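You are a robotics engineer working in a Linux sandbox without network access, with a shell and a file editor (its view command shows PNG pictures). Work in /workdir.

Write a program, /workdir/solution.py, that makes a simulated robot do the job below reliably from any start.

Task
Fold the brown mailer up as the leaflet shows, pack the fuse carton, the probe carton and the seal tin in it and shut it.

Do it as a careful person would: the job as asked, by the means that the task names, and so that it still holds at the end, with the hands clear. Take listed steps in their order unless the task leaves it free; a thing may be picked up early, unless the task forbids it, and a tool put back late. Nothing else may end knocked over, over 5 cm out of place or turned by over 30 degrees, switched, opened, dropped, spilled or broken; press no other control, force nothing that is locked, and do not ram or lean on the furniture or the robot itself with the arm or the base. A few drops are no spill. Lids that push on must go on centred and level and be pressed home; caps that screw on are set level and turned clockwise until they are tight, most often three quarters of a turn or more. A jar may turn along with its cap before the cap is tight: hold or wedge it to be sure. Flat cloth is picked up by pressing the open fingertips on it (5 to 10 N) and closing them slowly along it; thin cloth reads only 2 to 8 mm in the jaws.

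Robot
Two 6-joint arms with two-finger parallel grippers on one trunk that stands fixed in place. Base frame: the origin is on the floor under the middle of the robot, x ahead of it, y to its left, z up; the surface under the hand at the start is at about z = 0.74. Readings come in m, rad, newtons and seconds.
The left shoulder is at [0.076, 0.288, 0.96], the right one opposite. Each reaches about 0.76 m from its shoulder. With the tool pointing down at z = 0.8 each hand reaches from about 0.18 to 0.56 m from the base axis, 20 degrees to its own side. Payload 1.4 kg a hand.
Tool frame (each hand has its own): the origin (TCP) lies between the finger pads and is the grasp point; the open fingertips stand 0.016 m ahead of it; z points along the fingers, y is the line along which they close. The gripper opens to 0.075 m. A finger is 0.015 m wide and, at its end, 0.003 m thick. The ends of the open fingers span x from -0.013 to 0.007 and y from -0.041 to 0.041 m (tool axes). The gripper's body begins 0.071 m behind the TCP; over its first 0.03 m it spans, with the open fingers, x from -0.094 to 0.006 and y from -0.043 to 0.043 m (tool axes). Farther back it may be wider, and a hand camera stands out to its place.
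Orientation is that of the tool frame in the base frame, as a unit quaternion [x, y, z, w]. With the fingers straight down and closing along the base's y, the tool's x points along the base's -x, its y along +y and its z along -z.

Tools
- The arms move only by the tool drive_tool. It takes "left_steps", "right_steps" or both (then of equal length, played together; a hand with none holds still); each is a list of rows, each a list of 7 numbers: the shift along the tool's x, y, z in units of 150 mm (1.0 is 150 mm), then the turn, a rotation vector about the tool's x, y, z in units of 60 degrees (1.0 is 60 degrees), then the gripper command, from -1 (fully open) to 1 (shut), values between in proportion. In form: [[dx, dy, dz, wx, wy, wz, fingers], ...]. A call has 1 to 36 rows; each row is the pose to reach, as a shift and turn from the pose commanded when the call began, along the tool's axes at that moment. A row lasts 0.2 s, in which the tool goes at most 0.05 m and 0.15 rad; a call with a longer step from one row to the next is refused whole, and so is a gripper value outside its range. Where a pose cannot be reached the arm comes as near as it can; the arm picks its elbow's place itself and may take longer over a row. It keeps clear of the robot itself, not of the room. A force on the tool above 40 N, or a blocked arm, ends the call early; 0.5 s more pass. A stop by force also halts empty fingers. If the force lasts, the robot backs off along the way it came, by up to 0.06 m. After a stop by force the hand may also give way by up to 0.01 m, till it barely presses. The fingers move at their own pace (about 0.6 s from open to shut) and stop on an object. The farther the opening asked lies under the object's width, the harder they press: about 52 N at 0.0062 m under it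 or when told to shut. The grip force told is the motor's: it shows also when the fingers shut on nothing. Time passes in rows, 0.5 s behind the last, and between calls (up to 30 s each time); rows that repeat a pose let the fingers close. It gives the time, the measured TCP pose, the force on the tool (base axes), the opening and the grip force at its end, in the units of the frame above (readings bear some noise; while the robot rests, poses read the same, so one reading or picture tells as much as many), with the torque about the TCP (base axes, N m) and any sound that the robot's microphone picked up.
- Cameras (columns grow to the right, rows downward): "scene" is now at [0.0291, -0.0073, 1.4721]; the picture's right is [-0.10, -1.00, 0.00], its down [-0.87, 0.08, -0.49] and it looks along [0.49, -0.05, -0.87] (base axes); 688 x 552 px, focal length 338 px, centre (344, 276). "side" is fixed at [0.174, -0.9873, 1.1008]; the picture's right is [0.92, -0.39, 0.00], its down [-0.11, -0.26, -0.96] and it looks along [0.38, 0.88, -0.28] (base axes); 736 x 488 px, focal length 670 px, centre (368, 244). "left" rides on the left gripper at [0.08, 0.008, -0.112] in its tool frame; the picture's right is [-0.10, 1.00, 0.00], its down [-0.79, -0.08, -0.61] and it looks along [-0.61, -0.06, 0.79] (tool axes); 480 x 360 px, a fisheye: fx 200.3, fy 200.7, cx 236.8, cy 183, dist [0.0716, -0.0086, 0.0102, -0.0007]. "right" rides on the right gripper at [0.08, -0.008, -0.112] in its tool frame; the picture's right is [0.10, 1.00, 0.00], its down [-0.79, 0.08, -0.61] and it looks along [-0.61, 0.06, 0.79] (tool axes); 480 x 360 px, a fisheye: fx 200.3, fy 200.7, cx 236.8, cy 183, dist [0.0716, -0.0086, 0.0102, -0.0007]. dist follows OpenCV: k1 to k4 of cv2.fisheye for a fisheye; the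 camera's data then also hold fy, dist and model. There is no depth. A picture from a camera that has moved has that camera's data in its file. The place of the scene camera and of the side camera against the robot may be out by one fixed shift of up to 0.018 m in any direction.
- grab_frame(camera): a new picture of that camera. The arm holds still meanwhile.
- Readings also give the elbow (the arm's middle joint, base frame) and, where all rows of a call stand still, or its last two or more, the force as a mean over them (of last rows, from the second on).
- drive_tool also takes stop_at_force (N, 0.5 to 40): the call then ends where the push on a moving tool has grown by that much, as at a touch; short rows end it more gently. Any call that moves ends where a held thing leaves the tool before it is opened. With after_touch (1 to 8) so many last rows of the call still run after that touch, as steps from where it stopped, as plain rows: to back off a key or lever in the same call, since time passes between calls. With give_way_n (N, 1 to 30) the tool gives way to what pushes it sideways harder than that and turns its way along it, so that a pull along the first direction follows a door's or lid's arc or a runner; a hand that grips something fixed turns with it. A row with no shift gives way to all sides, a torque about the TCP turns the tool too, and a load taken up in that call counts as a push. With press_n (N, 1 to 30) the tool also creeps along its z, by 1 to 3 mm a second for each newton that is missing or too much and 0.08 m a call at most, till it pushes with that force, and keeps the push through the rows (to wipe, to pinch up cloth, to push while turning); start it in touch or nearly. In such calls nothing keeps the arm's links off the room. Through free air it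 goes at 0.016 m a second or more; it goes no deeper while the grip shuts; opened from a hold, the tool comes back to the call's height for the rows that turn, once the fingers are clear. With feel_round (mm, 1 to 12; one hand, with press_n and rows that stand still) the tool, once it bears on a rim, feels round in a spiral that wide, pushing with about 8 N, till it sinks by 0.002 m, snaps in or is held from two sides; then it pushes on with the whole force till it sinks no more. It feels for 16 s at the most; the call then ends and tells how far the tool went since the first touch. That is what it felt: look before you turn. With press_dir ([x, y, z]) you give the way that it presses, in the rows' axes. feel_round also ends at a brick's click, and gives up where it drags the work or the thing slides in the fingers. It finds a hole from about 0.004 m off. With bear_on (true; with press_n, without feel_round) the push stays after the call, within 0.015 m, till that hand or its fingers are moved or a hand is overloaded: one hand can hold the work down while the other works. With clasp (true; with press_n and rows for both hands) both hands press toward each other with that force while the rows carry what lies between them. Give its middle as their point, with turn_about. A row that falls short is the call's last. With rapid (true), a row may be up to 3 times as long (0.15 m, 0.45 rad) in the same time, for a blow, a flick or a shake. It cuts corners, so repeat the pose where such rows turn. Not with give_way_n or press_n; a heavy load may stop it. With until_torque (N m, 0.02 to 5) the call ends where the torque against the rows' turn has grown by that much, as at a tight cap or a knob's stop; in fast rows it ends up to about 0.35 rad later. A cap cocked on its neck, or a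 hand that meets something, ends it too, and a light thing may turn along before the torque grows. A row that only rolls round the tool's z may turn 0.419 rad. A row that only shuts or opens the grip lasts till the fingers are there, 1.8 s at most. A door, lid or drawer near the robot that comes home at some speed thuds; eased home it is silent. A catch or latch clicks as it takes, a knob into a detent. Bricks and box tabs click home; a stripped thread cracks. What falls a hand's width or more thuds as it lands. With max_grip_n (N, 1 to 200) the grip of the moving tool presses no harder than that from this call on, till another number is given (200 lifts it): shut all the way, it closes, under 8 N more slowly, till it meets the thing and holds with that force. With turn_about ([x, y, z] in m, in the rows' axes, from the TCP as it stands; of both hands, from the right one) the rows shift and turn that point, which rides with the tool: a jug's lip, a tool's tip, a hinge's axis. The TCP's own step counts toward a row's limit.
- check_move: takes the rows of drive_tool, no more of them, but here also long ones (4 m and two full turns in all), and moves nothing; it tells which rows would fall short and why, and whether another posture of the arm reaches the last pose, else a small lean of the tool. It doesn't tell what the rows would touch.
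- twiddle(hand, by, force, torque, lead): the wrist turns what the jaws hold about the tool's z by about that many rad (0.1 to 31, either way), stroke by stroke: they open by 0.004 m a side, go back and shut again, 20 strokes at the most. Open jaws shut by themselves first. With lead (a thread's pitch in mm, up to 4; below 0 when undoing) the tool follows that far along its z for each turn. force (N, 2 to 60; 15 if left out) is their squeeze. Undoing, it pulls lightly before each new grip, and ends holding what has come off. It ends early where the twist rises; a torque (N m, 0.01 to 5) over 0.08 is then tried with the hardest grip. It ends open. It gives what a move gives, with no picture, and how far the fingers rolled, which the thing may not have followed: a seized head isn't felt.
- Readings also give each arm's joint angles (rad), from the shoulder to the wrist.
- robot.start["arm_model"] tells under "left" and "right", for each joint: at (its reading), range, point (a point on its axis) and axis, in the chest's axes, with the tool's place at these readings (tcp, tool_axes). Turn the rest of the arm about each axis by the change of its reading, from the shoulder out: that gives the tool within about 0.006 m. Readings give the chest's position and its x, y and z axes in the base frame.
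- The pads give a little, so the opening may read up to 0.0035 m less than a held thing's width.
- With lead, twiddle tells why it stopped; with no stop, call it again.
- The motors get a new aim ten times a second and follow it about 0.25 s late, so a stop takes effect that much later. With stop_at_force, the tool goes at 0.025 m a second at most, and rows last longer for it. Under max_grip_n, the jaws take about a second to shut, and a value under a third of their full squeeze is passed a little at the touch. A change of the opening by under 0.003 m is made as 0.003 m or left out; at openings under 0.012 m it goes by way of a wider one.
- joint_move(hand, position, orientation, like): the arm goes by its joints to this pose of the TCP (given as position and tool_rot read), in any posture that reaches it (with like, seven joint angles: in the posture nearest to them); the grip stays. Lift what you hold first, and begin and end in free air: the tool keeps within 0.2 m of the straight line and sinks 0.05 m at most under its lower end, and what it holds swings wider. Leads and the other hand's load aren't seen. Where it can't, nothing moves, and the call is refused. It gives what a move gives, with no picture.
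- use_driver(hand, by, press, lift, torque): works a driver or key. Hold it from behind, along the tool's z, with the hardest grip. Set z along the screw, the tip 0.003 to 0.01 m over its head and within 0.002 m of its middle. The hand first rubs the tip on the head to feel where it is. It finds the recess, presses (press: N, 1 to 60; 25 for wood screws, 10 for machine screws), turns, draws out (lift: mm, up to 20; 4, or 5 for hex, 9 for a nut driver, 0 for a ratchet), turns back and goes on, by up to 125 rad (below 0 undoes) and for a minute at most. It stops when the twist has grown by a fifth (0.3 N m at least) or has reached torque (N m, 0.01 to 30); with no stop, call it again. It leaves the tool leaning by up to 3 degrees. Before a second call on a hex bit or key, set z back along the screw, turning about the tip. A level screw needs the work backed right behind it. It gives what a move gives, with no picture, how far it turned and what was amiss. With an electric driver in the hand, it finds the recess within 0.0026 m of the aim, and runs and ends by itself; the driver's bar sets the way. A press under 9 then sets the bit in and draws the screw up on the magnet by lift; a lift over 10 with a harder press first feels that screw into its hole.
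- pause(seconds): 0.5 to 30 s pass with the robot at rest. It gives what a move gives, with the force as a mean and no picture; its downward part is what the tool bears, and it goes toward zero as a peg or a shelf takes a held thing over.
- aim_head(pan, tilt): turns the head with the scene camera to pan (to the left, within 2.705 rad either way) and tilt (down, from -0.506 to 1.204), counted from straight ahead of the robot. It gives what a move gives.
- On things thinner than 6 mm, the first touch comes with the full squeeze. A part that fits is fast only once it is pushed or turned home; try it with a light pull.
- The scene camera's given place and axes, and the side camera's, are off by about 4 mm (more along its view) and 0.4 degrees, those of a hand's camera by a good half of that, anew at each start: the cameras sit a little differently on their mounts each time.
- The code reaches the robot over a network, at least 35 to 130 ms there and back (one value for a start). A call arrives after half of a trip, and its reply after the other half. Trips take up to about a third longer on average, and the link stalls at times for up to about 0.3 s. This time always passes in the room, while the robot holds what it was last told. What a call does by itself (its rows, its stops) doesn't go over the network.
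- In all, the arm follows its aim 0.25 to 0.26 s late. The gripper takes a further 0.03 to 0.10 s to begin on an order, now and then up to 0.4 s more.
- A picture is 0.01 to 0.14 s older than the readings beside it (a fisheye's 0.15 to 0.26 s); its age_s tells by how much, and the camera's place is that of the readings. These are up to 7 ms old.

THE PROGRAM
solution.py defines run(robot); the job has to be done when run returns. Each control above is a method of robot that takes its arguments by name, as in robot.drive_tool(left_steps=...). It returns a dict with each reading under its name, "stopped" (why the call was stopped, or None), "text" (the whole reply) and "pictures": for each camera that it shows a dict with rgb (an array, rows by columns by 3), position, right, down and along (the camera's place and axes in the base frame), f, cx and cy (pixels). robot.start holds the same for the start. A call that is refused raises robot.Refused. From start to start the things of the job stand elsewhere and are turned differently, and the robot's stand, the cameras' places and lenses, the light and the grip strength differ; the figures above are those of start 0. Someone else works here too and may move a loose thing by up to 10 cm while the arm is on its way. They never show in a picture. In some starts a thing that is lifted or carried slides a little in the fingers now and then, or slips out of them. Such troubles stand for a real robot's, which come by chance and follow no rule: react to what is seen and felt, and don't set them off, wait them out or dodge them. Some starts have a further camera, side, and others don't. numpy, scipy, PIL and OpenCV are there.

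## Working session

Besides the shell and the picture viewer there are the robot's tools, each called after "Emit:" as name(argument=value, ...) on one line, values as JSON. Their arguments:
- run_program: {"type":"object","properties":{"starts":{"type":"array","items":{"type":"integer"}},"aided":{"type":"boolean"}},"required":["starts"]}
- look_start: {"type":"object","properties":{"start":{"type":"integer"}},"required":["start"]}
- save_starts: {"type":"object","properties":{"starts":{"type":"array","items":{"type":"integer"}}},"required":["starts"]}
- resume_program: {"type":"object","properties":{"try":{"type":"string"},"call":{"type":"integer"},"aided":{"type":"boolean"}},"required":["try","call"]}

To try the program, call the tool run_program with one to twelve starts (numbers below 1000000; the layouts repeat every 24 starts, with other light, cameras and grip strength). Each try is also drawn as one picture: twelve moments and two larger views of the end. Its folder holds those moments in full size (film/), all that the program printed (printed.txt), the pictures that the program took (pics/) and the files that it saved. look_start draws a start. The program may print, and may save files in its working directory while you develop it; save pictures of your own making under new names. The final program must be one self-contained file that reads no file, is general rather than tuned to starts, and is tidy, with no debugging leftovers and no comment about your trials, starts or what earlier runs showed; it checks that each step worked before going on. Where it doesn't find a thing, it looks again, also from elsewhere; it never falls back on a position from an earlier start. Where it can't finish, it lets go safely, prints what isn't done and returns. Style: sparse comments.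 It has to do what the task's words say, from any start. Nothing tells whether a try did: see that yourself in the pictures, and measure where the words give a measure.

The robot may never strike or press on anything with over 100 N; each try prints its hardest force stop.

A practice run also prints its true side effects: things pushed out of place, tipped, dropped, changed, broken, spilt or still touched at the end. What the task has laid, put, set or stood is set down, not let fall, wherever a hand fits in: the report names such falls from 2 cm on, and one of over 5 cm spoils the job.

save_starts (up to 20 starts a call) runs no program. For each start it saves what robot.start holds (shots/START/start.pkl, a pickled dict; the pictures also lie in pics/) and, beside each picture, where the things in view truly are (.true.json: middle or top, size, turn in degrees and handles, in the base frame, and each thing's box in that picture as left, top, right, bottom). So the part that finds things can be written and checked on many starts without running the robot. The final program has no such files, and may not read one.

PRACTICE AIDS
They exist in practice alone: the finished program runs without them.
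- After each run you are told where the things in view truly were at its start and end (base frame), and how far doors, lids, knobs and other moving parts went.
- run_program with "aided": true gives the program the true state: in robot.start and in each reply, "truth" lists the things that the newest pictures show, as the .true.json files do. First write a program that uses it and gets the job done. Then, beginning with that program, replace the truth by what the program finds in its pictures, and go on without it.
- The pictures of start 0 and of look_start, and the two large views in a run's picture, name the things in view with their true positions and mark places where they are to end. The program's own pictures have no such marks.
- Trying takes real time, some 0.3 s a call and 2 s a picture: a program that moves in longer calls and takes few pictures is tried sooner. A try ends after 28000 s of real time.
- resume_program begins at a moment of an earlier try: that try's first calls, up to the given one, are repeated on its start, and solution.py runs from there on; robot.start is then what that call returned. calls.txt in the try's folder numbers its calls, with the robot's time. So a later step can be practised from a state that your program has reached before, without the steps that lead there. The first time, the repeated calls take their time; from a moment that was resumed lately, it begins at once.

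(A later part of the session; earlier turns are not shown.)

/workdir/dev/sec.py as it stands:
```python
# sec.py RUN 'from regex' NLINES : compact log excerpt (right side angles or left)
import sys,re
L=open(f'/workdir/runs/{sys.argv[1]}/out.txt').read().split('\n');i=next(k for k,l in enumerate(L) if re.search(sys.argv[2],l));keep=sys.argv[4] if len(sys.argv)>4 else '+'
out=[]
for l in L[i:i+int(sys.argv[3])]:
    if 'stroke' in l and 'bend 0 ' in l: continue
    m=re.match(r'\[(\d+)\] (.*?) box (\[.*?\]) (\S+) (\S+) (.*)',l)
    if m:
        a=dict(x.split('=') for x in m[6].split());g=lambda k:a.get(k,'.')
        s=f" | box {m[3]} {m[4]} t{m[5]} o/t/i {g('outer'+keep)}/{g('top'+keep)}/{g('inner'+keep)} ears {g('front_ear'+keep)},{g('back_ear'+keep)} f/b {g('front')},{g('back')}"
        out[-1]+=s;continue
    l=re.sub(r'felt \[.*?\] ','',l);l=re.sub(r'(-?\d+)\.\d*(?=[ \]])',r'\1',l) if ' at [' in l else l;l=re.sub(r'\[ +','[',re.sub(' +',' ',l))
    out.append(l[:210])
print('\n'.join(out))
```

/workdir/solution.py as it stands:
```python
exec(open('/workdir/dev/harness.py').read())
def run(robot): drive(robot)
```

```bash
cd /workdir; cat dev/harness.py; python3 dev/sec.py 055_start20 'DONE 8' 34 | cut -c1-260
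```

```text
# development harness: exec'd by solution.py during experiments
import builtins
exec(open('/workdir/dev/env.py').read())
_out=open('out.txt','w')
def log(*a): builtins.print(*a,file=_out,flush=True)
class Proxy:
    def __init__(s,robot,n=0): s._r=robot; s.start=robot.start; s.n=n; s.Refused=robot.Refused; s.rec=[]; s.truth=robot.start.get('truth'); s.t=robot.start.get('time_s',0)
    def __getattr__(s,k):
        f=getattr(s._r,k)
        def call(**a):
            r=f(**a); s.n+=1; s.t=r.get('time_s',s.t)
            if r.get('truth'): s.truth=r['truth']
            s.rec.append((s.n,k,a,r))
            if k in('drive_tool','pause','joint_move'):
                for l in r['text'].split('\n'):
                    if not any(w in l for w in('_position','_rot','_force:','_torque','_width','_joint','_elbow','chest','head pan','time_s','joints allow','mean force','mean torque','stops so far')): log(f'   ![{s.n}]',l[:220])
            return r
        return call
    def save(s): pickle.dump((s.start,s.rec),open('log.pkl','wb'))
import signal,threading
def watchdog(seconds):
    def bark():
        import faulthandler
        log('WATCHDOG'); faulthandler.dump_traceback(file=_out); os._exit(3)
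    t=threading.Timer(seconds,bark); t.daemon=True; t.start()
watchdog(float(os.environ.get('DOG',6000)))
def checkpoint(job,name,**extra):
    r=job.robot; job.robot=job.rig.robot=None; pics=job.__dict__.pop('pics',None)
    pickle.dump((r.n,dump_state(job),extra),open(f'cp_{name}.pkl','wb')); job.robot=job.rig.robot=r; job.pics=pics; log(f'== checkpoint {name} call {r.n} t={r.t:.0f}')
def dump_state(o):
    if type(o).__name__ in('Bench','Folder','Job','Rig','Eyes','Arm','Aim','Mailer','Chain','Item'): return ('OBJ',type(o).__name__,{k:dump_state(v) for k,v in vars(o).items() if k not in('rig','left','right','reply') or type(o).__name__ in('Bench','Folder','Job')})
    if isinstance(o,dict): return {k:dump_state(v) for k,v in o.items()}
    if isinstance(o,list): return [dump_state(v) for v in o]
    return o
def load_state(o):
    if isinstance(o,tuple) and len(o)==3 and isinstance(o[0],str) and o[0]=='OBJ':
        c=globals().get('Job',Folder) if o[1] in('Bench','Folder','Job') else globals()[o[1]];x=c.__new__(c);x.__dict__.update({k:load_state(v) for k,v in o[2].items()});return x
    if isinstance(o,dict): return {k:load_state(v) for k,v in o.items()}
    if isinstance(o,list): return [load_state(v) for v in o]
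    return o
def restore(robot,path):
    n,state,extra=pickle.load(open('/workdir/runs/'+path+'.pkl','rb'));job=load_state(state)
    job.robot=job.rig.robot=Proxy(robot,n);job.eyes.rig=job.rig;job.rig.left,job.rig.right=job.rig.arms.values();job.extra=extra;Rig.job=job;job.rig.__dict__.setdefault('clicks',0);job.rig.recovering=False;[a.__dict__.setdefault('unsure',False) for a in job.rig.arms.values()];return job
def tell(job,tag='',cam='scene',grab=True):
    if grab: job.robot.grab_frame(camera=cam)
    T={t['name']:t for t in job.robot.truth};b=T.get('brown mailer',{})
    log(f'[{job.robot.n}]',tag,'box',[round(1000*v) for v in b.get('centre',[])],b.get('yaw'),b.get('tilt'),' '.join(f"{SHORT[k[13:]]}={t['now']:.0f}" for k,t in T.items() if 'now' in t and abs(t['now'])>.6))
    return {SHORT[k[13:]]:t['now'] for k,t in T.items() if 'now' in t}
def say(job,arm,tag=''):
    B=inv(job.box.T);R=B[:3,:3]
    log(f'[{job.robot.n}]',tag,arm.name[0],'at',apply(B,arm.spot()),'off',R@(arm.spot()-arm.aim.spot()),'push',R@arm.push(),'felt',-R@arm.felt[:3],'w %.1f'%arm.width)
def _note(job,tag,arm=None,cam=None):
    if arm: say(job,arm,tag)
    if not arm and tag!='found': log(f'[{job.robot.n}] -- {tag}')
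    if not job.robot.truth: return
    if tag=='found':
        T={t['name']:t for t in job.robot.truth}
        log(f'[{job.robot.n}] found',' | '.join(f"{i.name[:4]} "+('None' if i.T is None else f"{i.T[:2,3]} {yaw_of(i.T):.0f}{' IN'+str(apply(inv(job.box.T),i.T[:3,3])) if i.packed else ''}")+(f" ({[round(1000*v) for v in T[i.name]['centre']]} {T[i.name].get('yaw')} {T[i.name].get('tilt')})" if i.name in T else '') for i in job.items))
    elif arm and not os.environ.get('QUICK'): tell(job,tag,cam or arm.name)
Folder.note=_note
print=log
def drive(robot,first=0,last=99,cp=None,prepare=None):
    import traceback
    job=restore(robot,cp) if cp else Job(Proxy(robot));t0=time.time()
    Rig.job=job
    if prepare: prepare(job)
    try:
        for i,(name,f) in enumerate(job.stages()):
            if first<=i<=last:
                f();checkpoint(job,str(i+1));log('== DONE',i,name,f'real {time.time()-t0:.0f}')
                if i==0: log('stand',job.stand[:2,3],yaw_of(job.stand),'limits',np.array(job.limits).ravel(),'doubt',[round(job.eyes.doubt(a,a.chain.ik(pose((400,0,760),axes(-EZ,-EX)))),1) for a in job.rig.arms.values()])
    except Exception as e:
        log('== FAILED',name,repr(e)); log(''.join(traceback.format_tb(e.__traceback__)[-1 if isinstance(e,Failed) else -4:]))
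        try: job.robot.grab_frame(camera='side' if 'side' in job.robot.start['pictures'] else 'scene'); job.park()
        except Exception as e: log('park',repr(e))
    return job
_stroke=Bench.stroke
def stance_of(job,R,mirror=1):
    z,x=job.box.T[:3,:3].T@R[:,2],job.box.T[:3,:3].T@R[:,0];c=x-z*x[2]/z[2]
    return tuple(int(round(v)) for v in(np.degrees(np.arctan2(z[1],mirror*z[0])),np.degrees(np.arccos(-z[2])),np.degrees(np.arctan2(c[1],mirror*c[0]))))
def _logged_stroke(job,arm,stations,keys,*a,**k):
    try: return _stroke(job,arm,stations,keys,*a,**k)
    finally:
        if job.last_room[0]<4 or job.last_room[1]>25:
            log('   stroke',arm.name,'room %.0f bend %.0f'%job.last_room,[stance_of(job,R) for R in keys])
            if os.environ.get('SEARCH'): search(job,arm,stations,keys)
def search(job,arm,stations,keys):
    rng=np.random.default_rng(0);idx=np.linspace(0,len(stations)-1,len(keys)).round().astype(int);found=[]
    def rooms(ks): return [job.room(arm,p(R),th) for (p,th),R in zip(stations,between(ks,len(stations)))]
    log('      nominal',np.array(rooms(keys)))
    for i,R0 in zip(idx,keys):
        c=[]
        for _ in range(1500):
            R=job.axes(1,(rng.uniform(-180,180),75*rng.random()**.7,rng.uniform(-180,180)))[0];r=job.room(arm,stations[i][0](R),stations[i][1])
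            c.append((min(r,16)-.03*gap(pose(R=R),pose(R=R0))[1],round(r),stance_of(job,R)))
        log('      key',i,[x[1:] for x in sorted(c,reverse=True)[:4]])
Bench.stroke=_logged_stroke
def compare(job,tag=''):
    T={t['name']:t for t in job.robot.truth or []};tr={SHORT[k[13:]]:t['now'] for k,t in T.items() if 'now' in t};b=job.box
    log(f'[{job.robot.n}] fit {tag} m={b.match:.2f} s={b.sight:.2f} n={sum(b.seen.values()):.0f}',b.T[:3,3],'%.1f'%yaw_of(b.T),'| true',[round(1000*v) for v in T.get('brown mailer',{}).get('centre',[])],T.get('brown mailer',{}).get('yaw'),' '.join(f'{k}={b.angles[k]:.0f}~{b.doubt[k]:.0f}({tr.get(k,np.nan):.0f})' for k in b.doubt if b.doubt[k]>1.5 or abs(b.angles[k]-tr.get(k,b.angles[k]))>3 or k in job.asked))
    for p in job.pics: cv2.imwrite(f'fit_{job.robot.n}_{p.name}.jpg',overlay(p,b,2)[...,::-1],[cv2.IMWRITE_JPEG_QUALITY,88])
_look=Bench.look
def _logged_look(job,*a,**k):
    b=_look(job,*a,**k);job.asked=list(k.get('scan') or [])+list(k.get('loose') or [])
    compare(job)
    return b
Bench.look=_logged_look

_travel=Rig.travel
def _logged_travel(rig,arm,goal,things,margin=15.):
    try: return _travel(rig,arm,goal,things,margin)
    except Failed:
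        for tag,aim in(('from',arm.aim),('to',goal)):
            q=arm.chain.ik(aim.T)
            if q is None: log('   travel',tag,'no ik',aim.T[:3,3]); continue
            S=Shape(arm.chain,q,aim.width);log('   travel',tag,aim.T[:3,3],np.degrees(q).round(),'slack %.0f furn %.0f things %.0f partner %.0f'%(arm.chain.slack(q),S.from_furniture(),S.from_balls(np.vstack(things)),S.from_balls(rig.other(arm).shape().balls())))
        raise
Rig.travel=_logged_travel

_drive=Rig.drive
def _logged_drive(rig,steps,options):
    text=_drive(rig,steps,options)
    if text is not None and 'held thing' not in text:
        job=rig.job;row=re.search(r'row (\d+)',text);row=int(row[1])-1 if row else -1
        for arm,own in steps.items():
            S=Shape(arm.chain,arm.read_q+arm.offset,arm.width);aim,_,C=own[min(row,len(own)-1)];qc=arm.chain.ik(C);qa=arm.chain.ik(aim.T)
            log('     stop',arm.name,'tip',apply(S.T,TIP).round(),'aim',apply(aim.T,TIP).round(),'cmd',apply(C,TIP).round(),'q',np.degrees(arm.read_q).round(),'qc',None if qc is None else np.degrees(qc).round(),'furn %.0f stand %.0f fix %.0f other %.0f'%(S.from_furniture(False),S.from_balls(job.standing),S.from_balls(job.fixtures),S.from_balls(rig.other(arm).shape().balls())),'felt',arm.felt[:3].round(),[f.name for f in __import__('traceback').extract_stack() if 'src' in f.filename][-6:-3])
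    return text
Rig.drive=_logged_drive
== DONE 8 the left ears real 782
[318] fit m=0.71 s=1.00 n=338 [439.1 4.3 740. ] -89.8 | true [443, 4, 741] -90.0 
[325] pry in r at [237 -4 0] off [1 -4 0 ] push [-4 0 -3] w 46.2 | box [443, 4, 741] -90.0 t0 o/t/i ././. ears 83,82 f/b 75,74
[327] pry up r at [193 -9 53] off [-14 -5 -4 ] push [-0 0 -2] w 45.9 | box [443, 4, 741] -90.0 t0 o/t/i ././10 ears 83,82 f/b 75,74
[331] -- start the right side
[333] fit m=1.00 s=1.00 n=365 [439.2 3.9 740. ] -89.9 | true [443, 4, 741] -90.0 inner+=9~1(10) outer+=1~0(0)
[336] under r at [223 -1 2] off [0 -1 -1] push [0 -0 0 ] w 37.0 | box [443, 4, 741] -90.0 t0 o/t/i ./1/11 ears 83,82 f/b 75,74
[338] creased r at [72 -2 117] off [-1 -2 0] push [-1 0 -1] w 37.0 | box [443, 4, 741] -90.0 t0 o/t/i 91/8/21 ears 91,91 f/b 75,74
[342] -- lift the right side
[344] fit m=1.00 s=1.00 n=438 [439.1 3.7 740. ] -89.9 | true [443, 4, 741] -90.0 outer+=49~0(48) inner+=15~1(13)
[349] fit m=0.99 s=1.00 n=337 [439.6 5.1 740. ] -90.1 | true [443, 4, 741] -90.0 
[352] ears held l at [-106 1 58] off [-3 3 0] push [1 -0 -18] w 22.1 | box [443, 4, 742] -90.0 t0 o/t/i ./3/13 ears .,. f/b 91,92
[355] fit m=0.96 s=1.00 n=262 [439.8 3.3 740. ] -90.2 | true [443, 4, 742] -90.0 front=90~1(91) back=92~0(92)
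[358] top loaded r at [95 -13 77] off [10 -5 -9] push [-8 1 -6] w 0.0 | box [443, 4, 741] -90.0 t0 o/t/i 90/13/16 ears 90,90 f/b .,.
[360] top broken r at [87 16 76] off [9 24 16] push [-5 0 -12] w 0.0 | box [457, 16, 741] -82.0 t0 o/t/i 90/7/14 ears 90,90 f/b .,.
Trying to roll the right side in: the wall's top crease did not give.
[366] -- roll the right side in
[367] fit m=1.00 s=1.00 n=219 [451.5 17.2 740. ] -82.7 | true [455, 16, 741] -83.0 front=78~4(nan) back=80~0(nan) outer+=46~1(nan) inner+=-20~2(nan)
[370] fit m=0.97 s=1.00 n=343 [451.3 17.1 740. ] -82.8 | true [455, 16, 741] -83.0 
[373] ears held l at [-102 -7 67 ] off [0 -7 7] push [3 2 -21] w 27.7 | box [458, 16, 741] -84.0 t0 o/t/i ././. ears 88,. f/b 92,78
[376] fit m=0.98 s=1.00 n=322 [454.9 15.7 740. ] -83.5 | true [458, 16, 741] -84.0 front=92~0(92) back=78~0(78)
[379] fit m=0.98 s=1.00 n=375 [454.8 15.2 740. ] -83.6 | true [458, 15, 741] -84.0 front=83~0(83) back=78~0(78)
[382] fit m=0.98 s=1.00 n=346 [454.7 15.9 740. ] -83.6 | true [458, 15, 741] -84.0 
[385] ears held l at [-104 3 60] off [-1 4 1] push [0 -1 -19] w 27.4 | box [459, 15, 741] -84.0 t0 o/t/i ././. ears .,88 f/b 90,92
```

```bash
cd /workdir; python3 dev/sec.py 052_start8 'DONE 8' 70 | cut -c1-260
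```

```text
== DONE 8 the left ears real 747
[332] fit m=0.58 s=0.95 n=350 [442.5 3. 740. ] -88.6 | true [434, 3, 741] -89.0 
[339] pry in r at [239 -5 -0] off [3 -5 -0] push [-5 0 -3] w 43.7 | box [434, 3, 741] -89.0 t0 o/t/i ././. ears 84,80 f/b 64,75
[341] pry up r at [227 -5 46] off [7 -0 -2] push [-5 -0 -1] w 43.7 | box [434, 3, 741] -89.0 t0 o/t/i 5/15/15 ears 84,80 f/b 64,75
[345] -- start the right side
[347] fit m=0.99 s=1.00 n=377 [442.2 2.3 740. ] -88.8 | true [434, 3, 741] -89.0 inner+=-2~1(-1) outer+=2~0(0)
[352] pry in r at [238 -6 -0] off [2 -6 -2] push [-5 0 -2] w 43.7 | box [434, 3, 741] -89.0 t0 o/t/i ././-1 ears 84,80 f/b 64,75
[354] pry up r at [223 -7 48] off [5 -0 -1] push [-4 -0 -1] w 43.7 | box [434, 3, 741] -89.0 t0 o/t/i 2/22/16 ears 84,80 f/b 64,75
[358] -- start the right side
[360] fit m=0.99 s=1.00 n=364 [442.4 2.4 739.9] -88.9 | true [434, 3, 741] -89.0 inner+=4~1(1) outer+=2~0(0)
[365] pry in r at [237 -12 -0] off [1 -12 -10] push [-4 -0 0] w 43.7 | box [434, 3, 741] -89.0 t0 o/t/i ./5/1 ears 84,80 f/b 64,75
[367] pry up r at [220 -11 41] off [3 0 -1] push [-4 -0 -2] w 43.7 | box [434, 3, 741] -89.0 t0 o/t/i ./28/17 ears 84,80 f/b 64,75
[371] -- start the right side
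[373] fit m=0.99 s=1.00 n=365 [442.1 2.3 739.9] -88.9 | true [434, 3, 741] -89.0 inner+=10~1(3) outer+=2~0(0)
[376] under r at [223 -0 3] off [0 -0 -1 ] push [-0 -0 0] w 37.3 | box [434, 3, 741] -89.0 t0 o/t/i ./9/3 ears 84,80 f/b 64,75
[378] creased r at [73 -2 114] off [-0 -2 -3 ] push [-1 -0 -1] w 37.3 | box [434, 3, 741] -89.0 t0 o/t/i 91/19/10 ears 93,92 f/b 64,75
[382] -- lift the right side
[384] fit m=0.99 s=1.00 n=390 [441.2 2.4 739.9] -88.8 | true [434, 3, 741] -89.0 outer+=50~1(48) inner+=13~2(4)
[389] fit m=0.99 s=1.00 n=359 [441.8 2.8 739.9] -89.0 | true [435, 2, 741] -89.0 
[391] on ears l at [-103 -5 78] off [1 2 6] push [0 0 -8] w 72.6 | box [435, 2, 742] -89.0 t0 o/t/i 48/11/4 ears .,. f/b 65,75
[393] ears held l at [-104 2 65] off [1 4 6] push [1 0 -14] w 23.4 | box [435, 2, 741] -89.0 t0 o/t/i ./11/4 ears .,. f/b 85,86
 stroke right room 13 bend 37 [(162, 59, -90), (150, 52, -90), (119, 37, -90)]
[397] top loaded r at [86 -15 80] off [1 -7 -7] push [-5 0 -6] w 0.0 | box [435, 2, 741] -89.0 t0 o/t/i 90/41/11 ears 92,92 f/b .,.
[399] top broken r at [69 -23 40] off [-7 -15 -19] push [2 -2 -1] w 0.0 | box [435, 2, 741] -89.0 t0 o/t/i 90/98/44 ears 90,90 f/b 86,.
[403] fit m=0.99 s=1.00 n=295 [443.4 1.3 739.9] -88.7 | true [435, 2, 741] -89.0 outer+=51~1(51) top+=52~1(54) inner+=23~2(22)
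[406] half r at [47 -8 62] off [1 -0 2 ] push [-1 1 -4] w 67.0 | box [435, 2, 741] -89.0 t0 o/t/i 84/74/33 ears 114,89 f/b .,.
[408] more r at [69 -7 32] off [-2 0 3] push [-0 0 -2] w 29.8 | box [436, 2, 741] -89.0 t0 o/t/i 90/99/52 ears 90,90 f/b 89,.
[410] rolled r at [80 -5 38] off [-10 2 7] push [1 0 0] w 18.2 | box [437, 3, 744] -89.0 t2 o/t/i 90/84/81 ears 90,90 f/b 89,.
[413] astride r at [87 -22 73] off [-3 0 1] push [1 -0 0] w 27.4 | box [438, 3, 741] -88.0 t0 o/t/i 89/95/68 ears 90,90 f/b .,88
[415] shut r at [93 -20 74 ] off [-2 1 2 ] push [0 -0 -4] w 8.5 | box [439, 5, 741] -88.0 t0 o/t/i 90/72/108 ears 90,90 f/b .,88
[417] pressed r at [96 -21 70] off [0 0 -1] push [0 -1 -26 ] w 8.3 | box [439, 5, 741] -88.0 t0 o/t/i 90/73/107 ears 90,90 f/b .,88
[419] eased r at [93 -20 73] off [-2 2 1] push [0 -1 -7] w 8.3 | box [439, 5, 741] -88.0 t0 o/t/i 90/73/107 ears 90,90 f/b .,88
 ![421] heard: click, click
[421] shut r at [94 -21 69] off [-1 0 -2] push [0 -0 -10] w 8.5 | box [439, 4, 741] -88.0 t0 o/t/i 90/89/92 ears 90,90 f/b .,88
[423] pressed r at [96 -23 66] off [1 -1 -5] push [0 -1 -23] w 8.5 | box [439, 4, 741] -88.0 t0 o/t/i 90/89/92 ears 90,90 f/b .,88
[425] eased r at [94 -22 68] off [-0 -0 -3] push [0 -1 -3] w 8.5 | box [439, 4, 741] -88.0 t0 o/t/i 90/89/92 ears 90,90 f/b .,88
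[428] -- roll the right side in
[433] fit m=1.00 s=1.00 n=224 [446.7 2.7 739.9] -87.7 | true [439, 4, 741] -88.0 
== checkpoint 10 call 433 t=814
== DONE 9 the right side real 1002
 stroke right room 0 bend 9 [(168, 37, 5)]
[436] fit m=0.97 s=1.00 n=325 [446.6 3.1 739.9] -88.0 | true [439, 4, 741] -88.0 front=86~0(90)
[443] pry in l at [-239 -1 2] off [-3 -1 2] push [5 1 -5] w 46.2 | box [439, 4, 741] -88.0 t0 o/t/i 90/89/91 ears 90,90 f/b 90,88
[445] pry up l at [-226 -3 49] off [-6 -1 -1] push [5 0 -3] w 44.2 | box [439, 4, 741] -88.0 t0 o/t/i 90/89/91 ears 90,90 f/b 90,88
[449] -- start the left side
```

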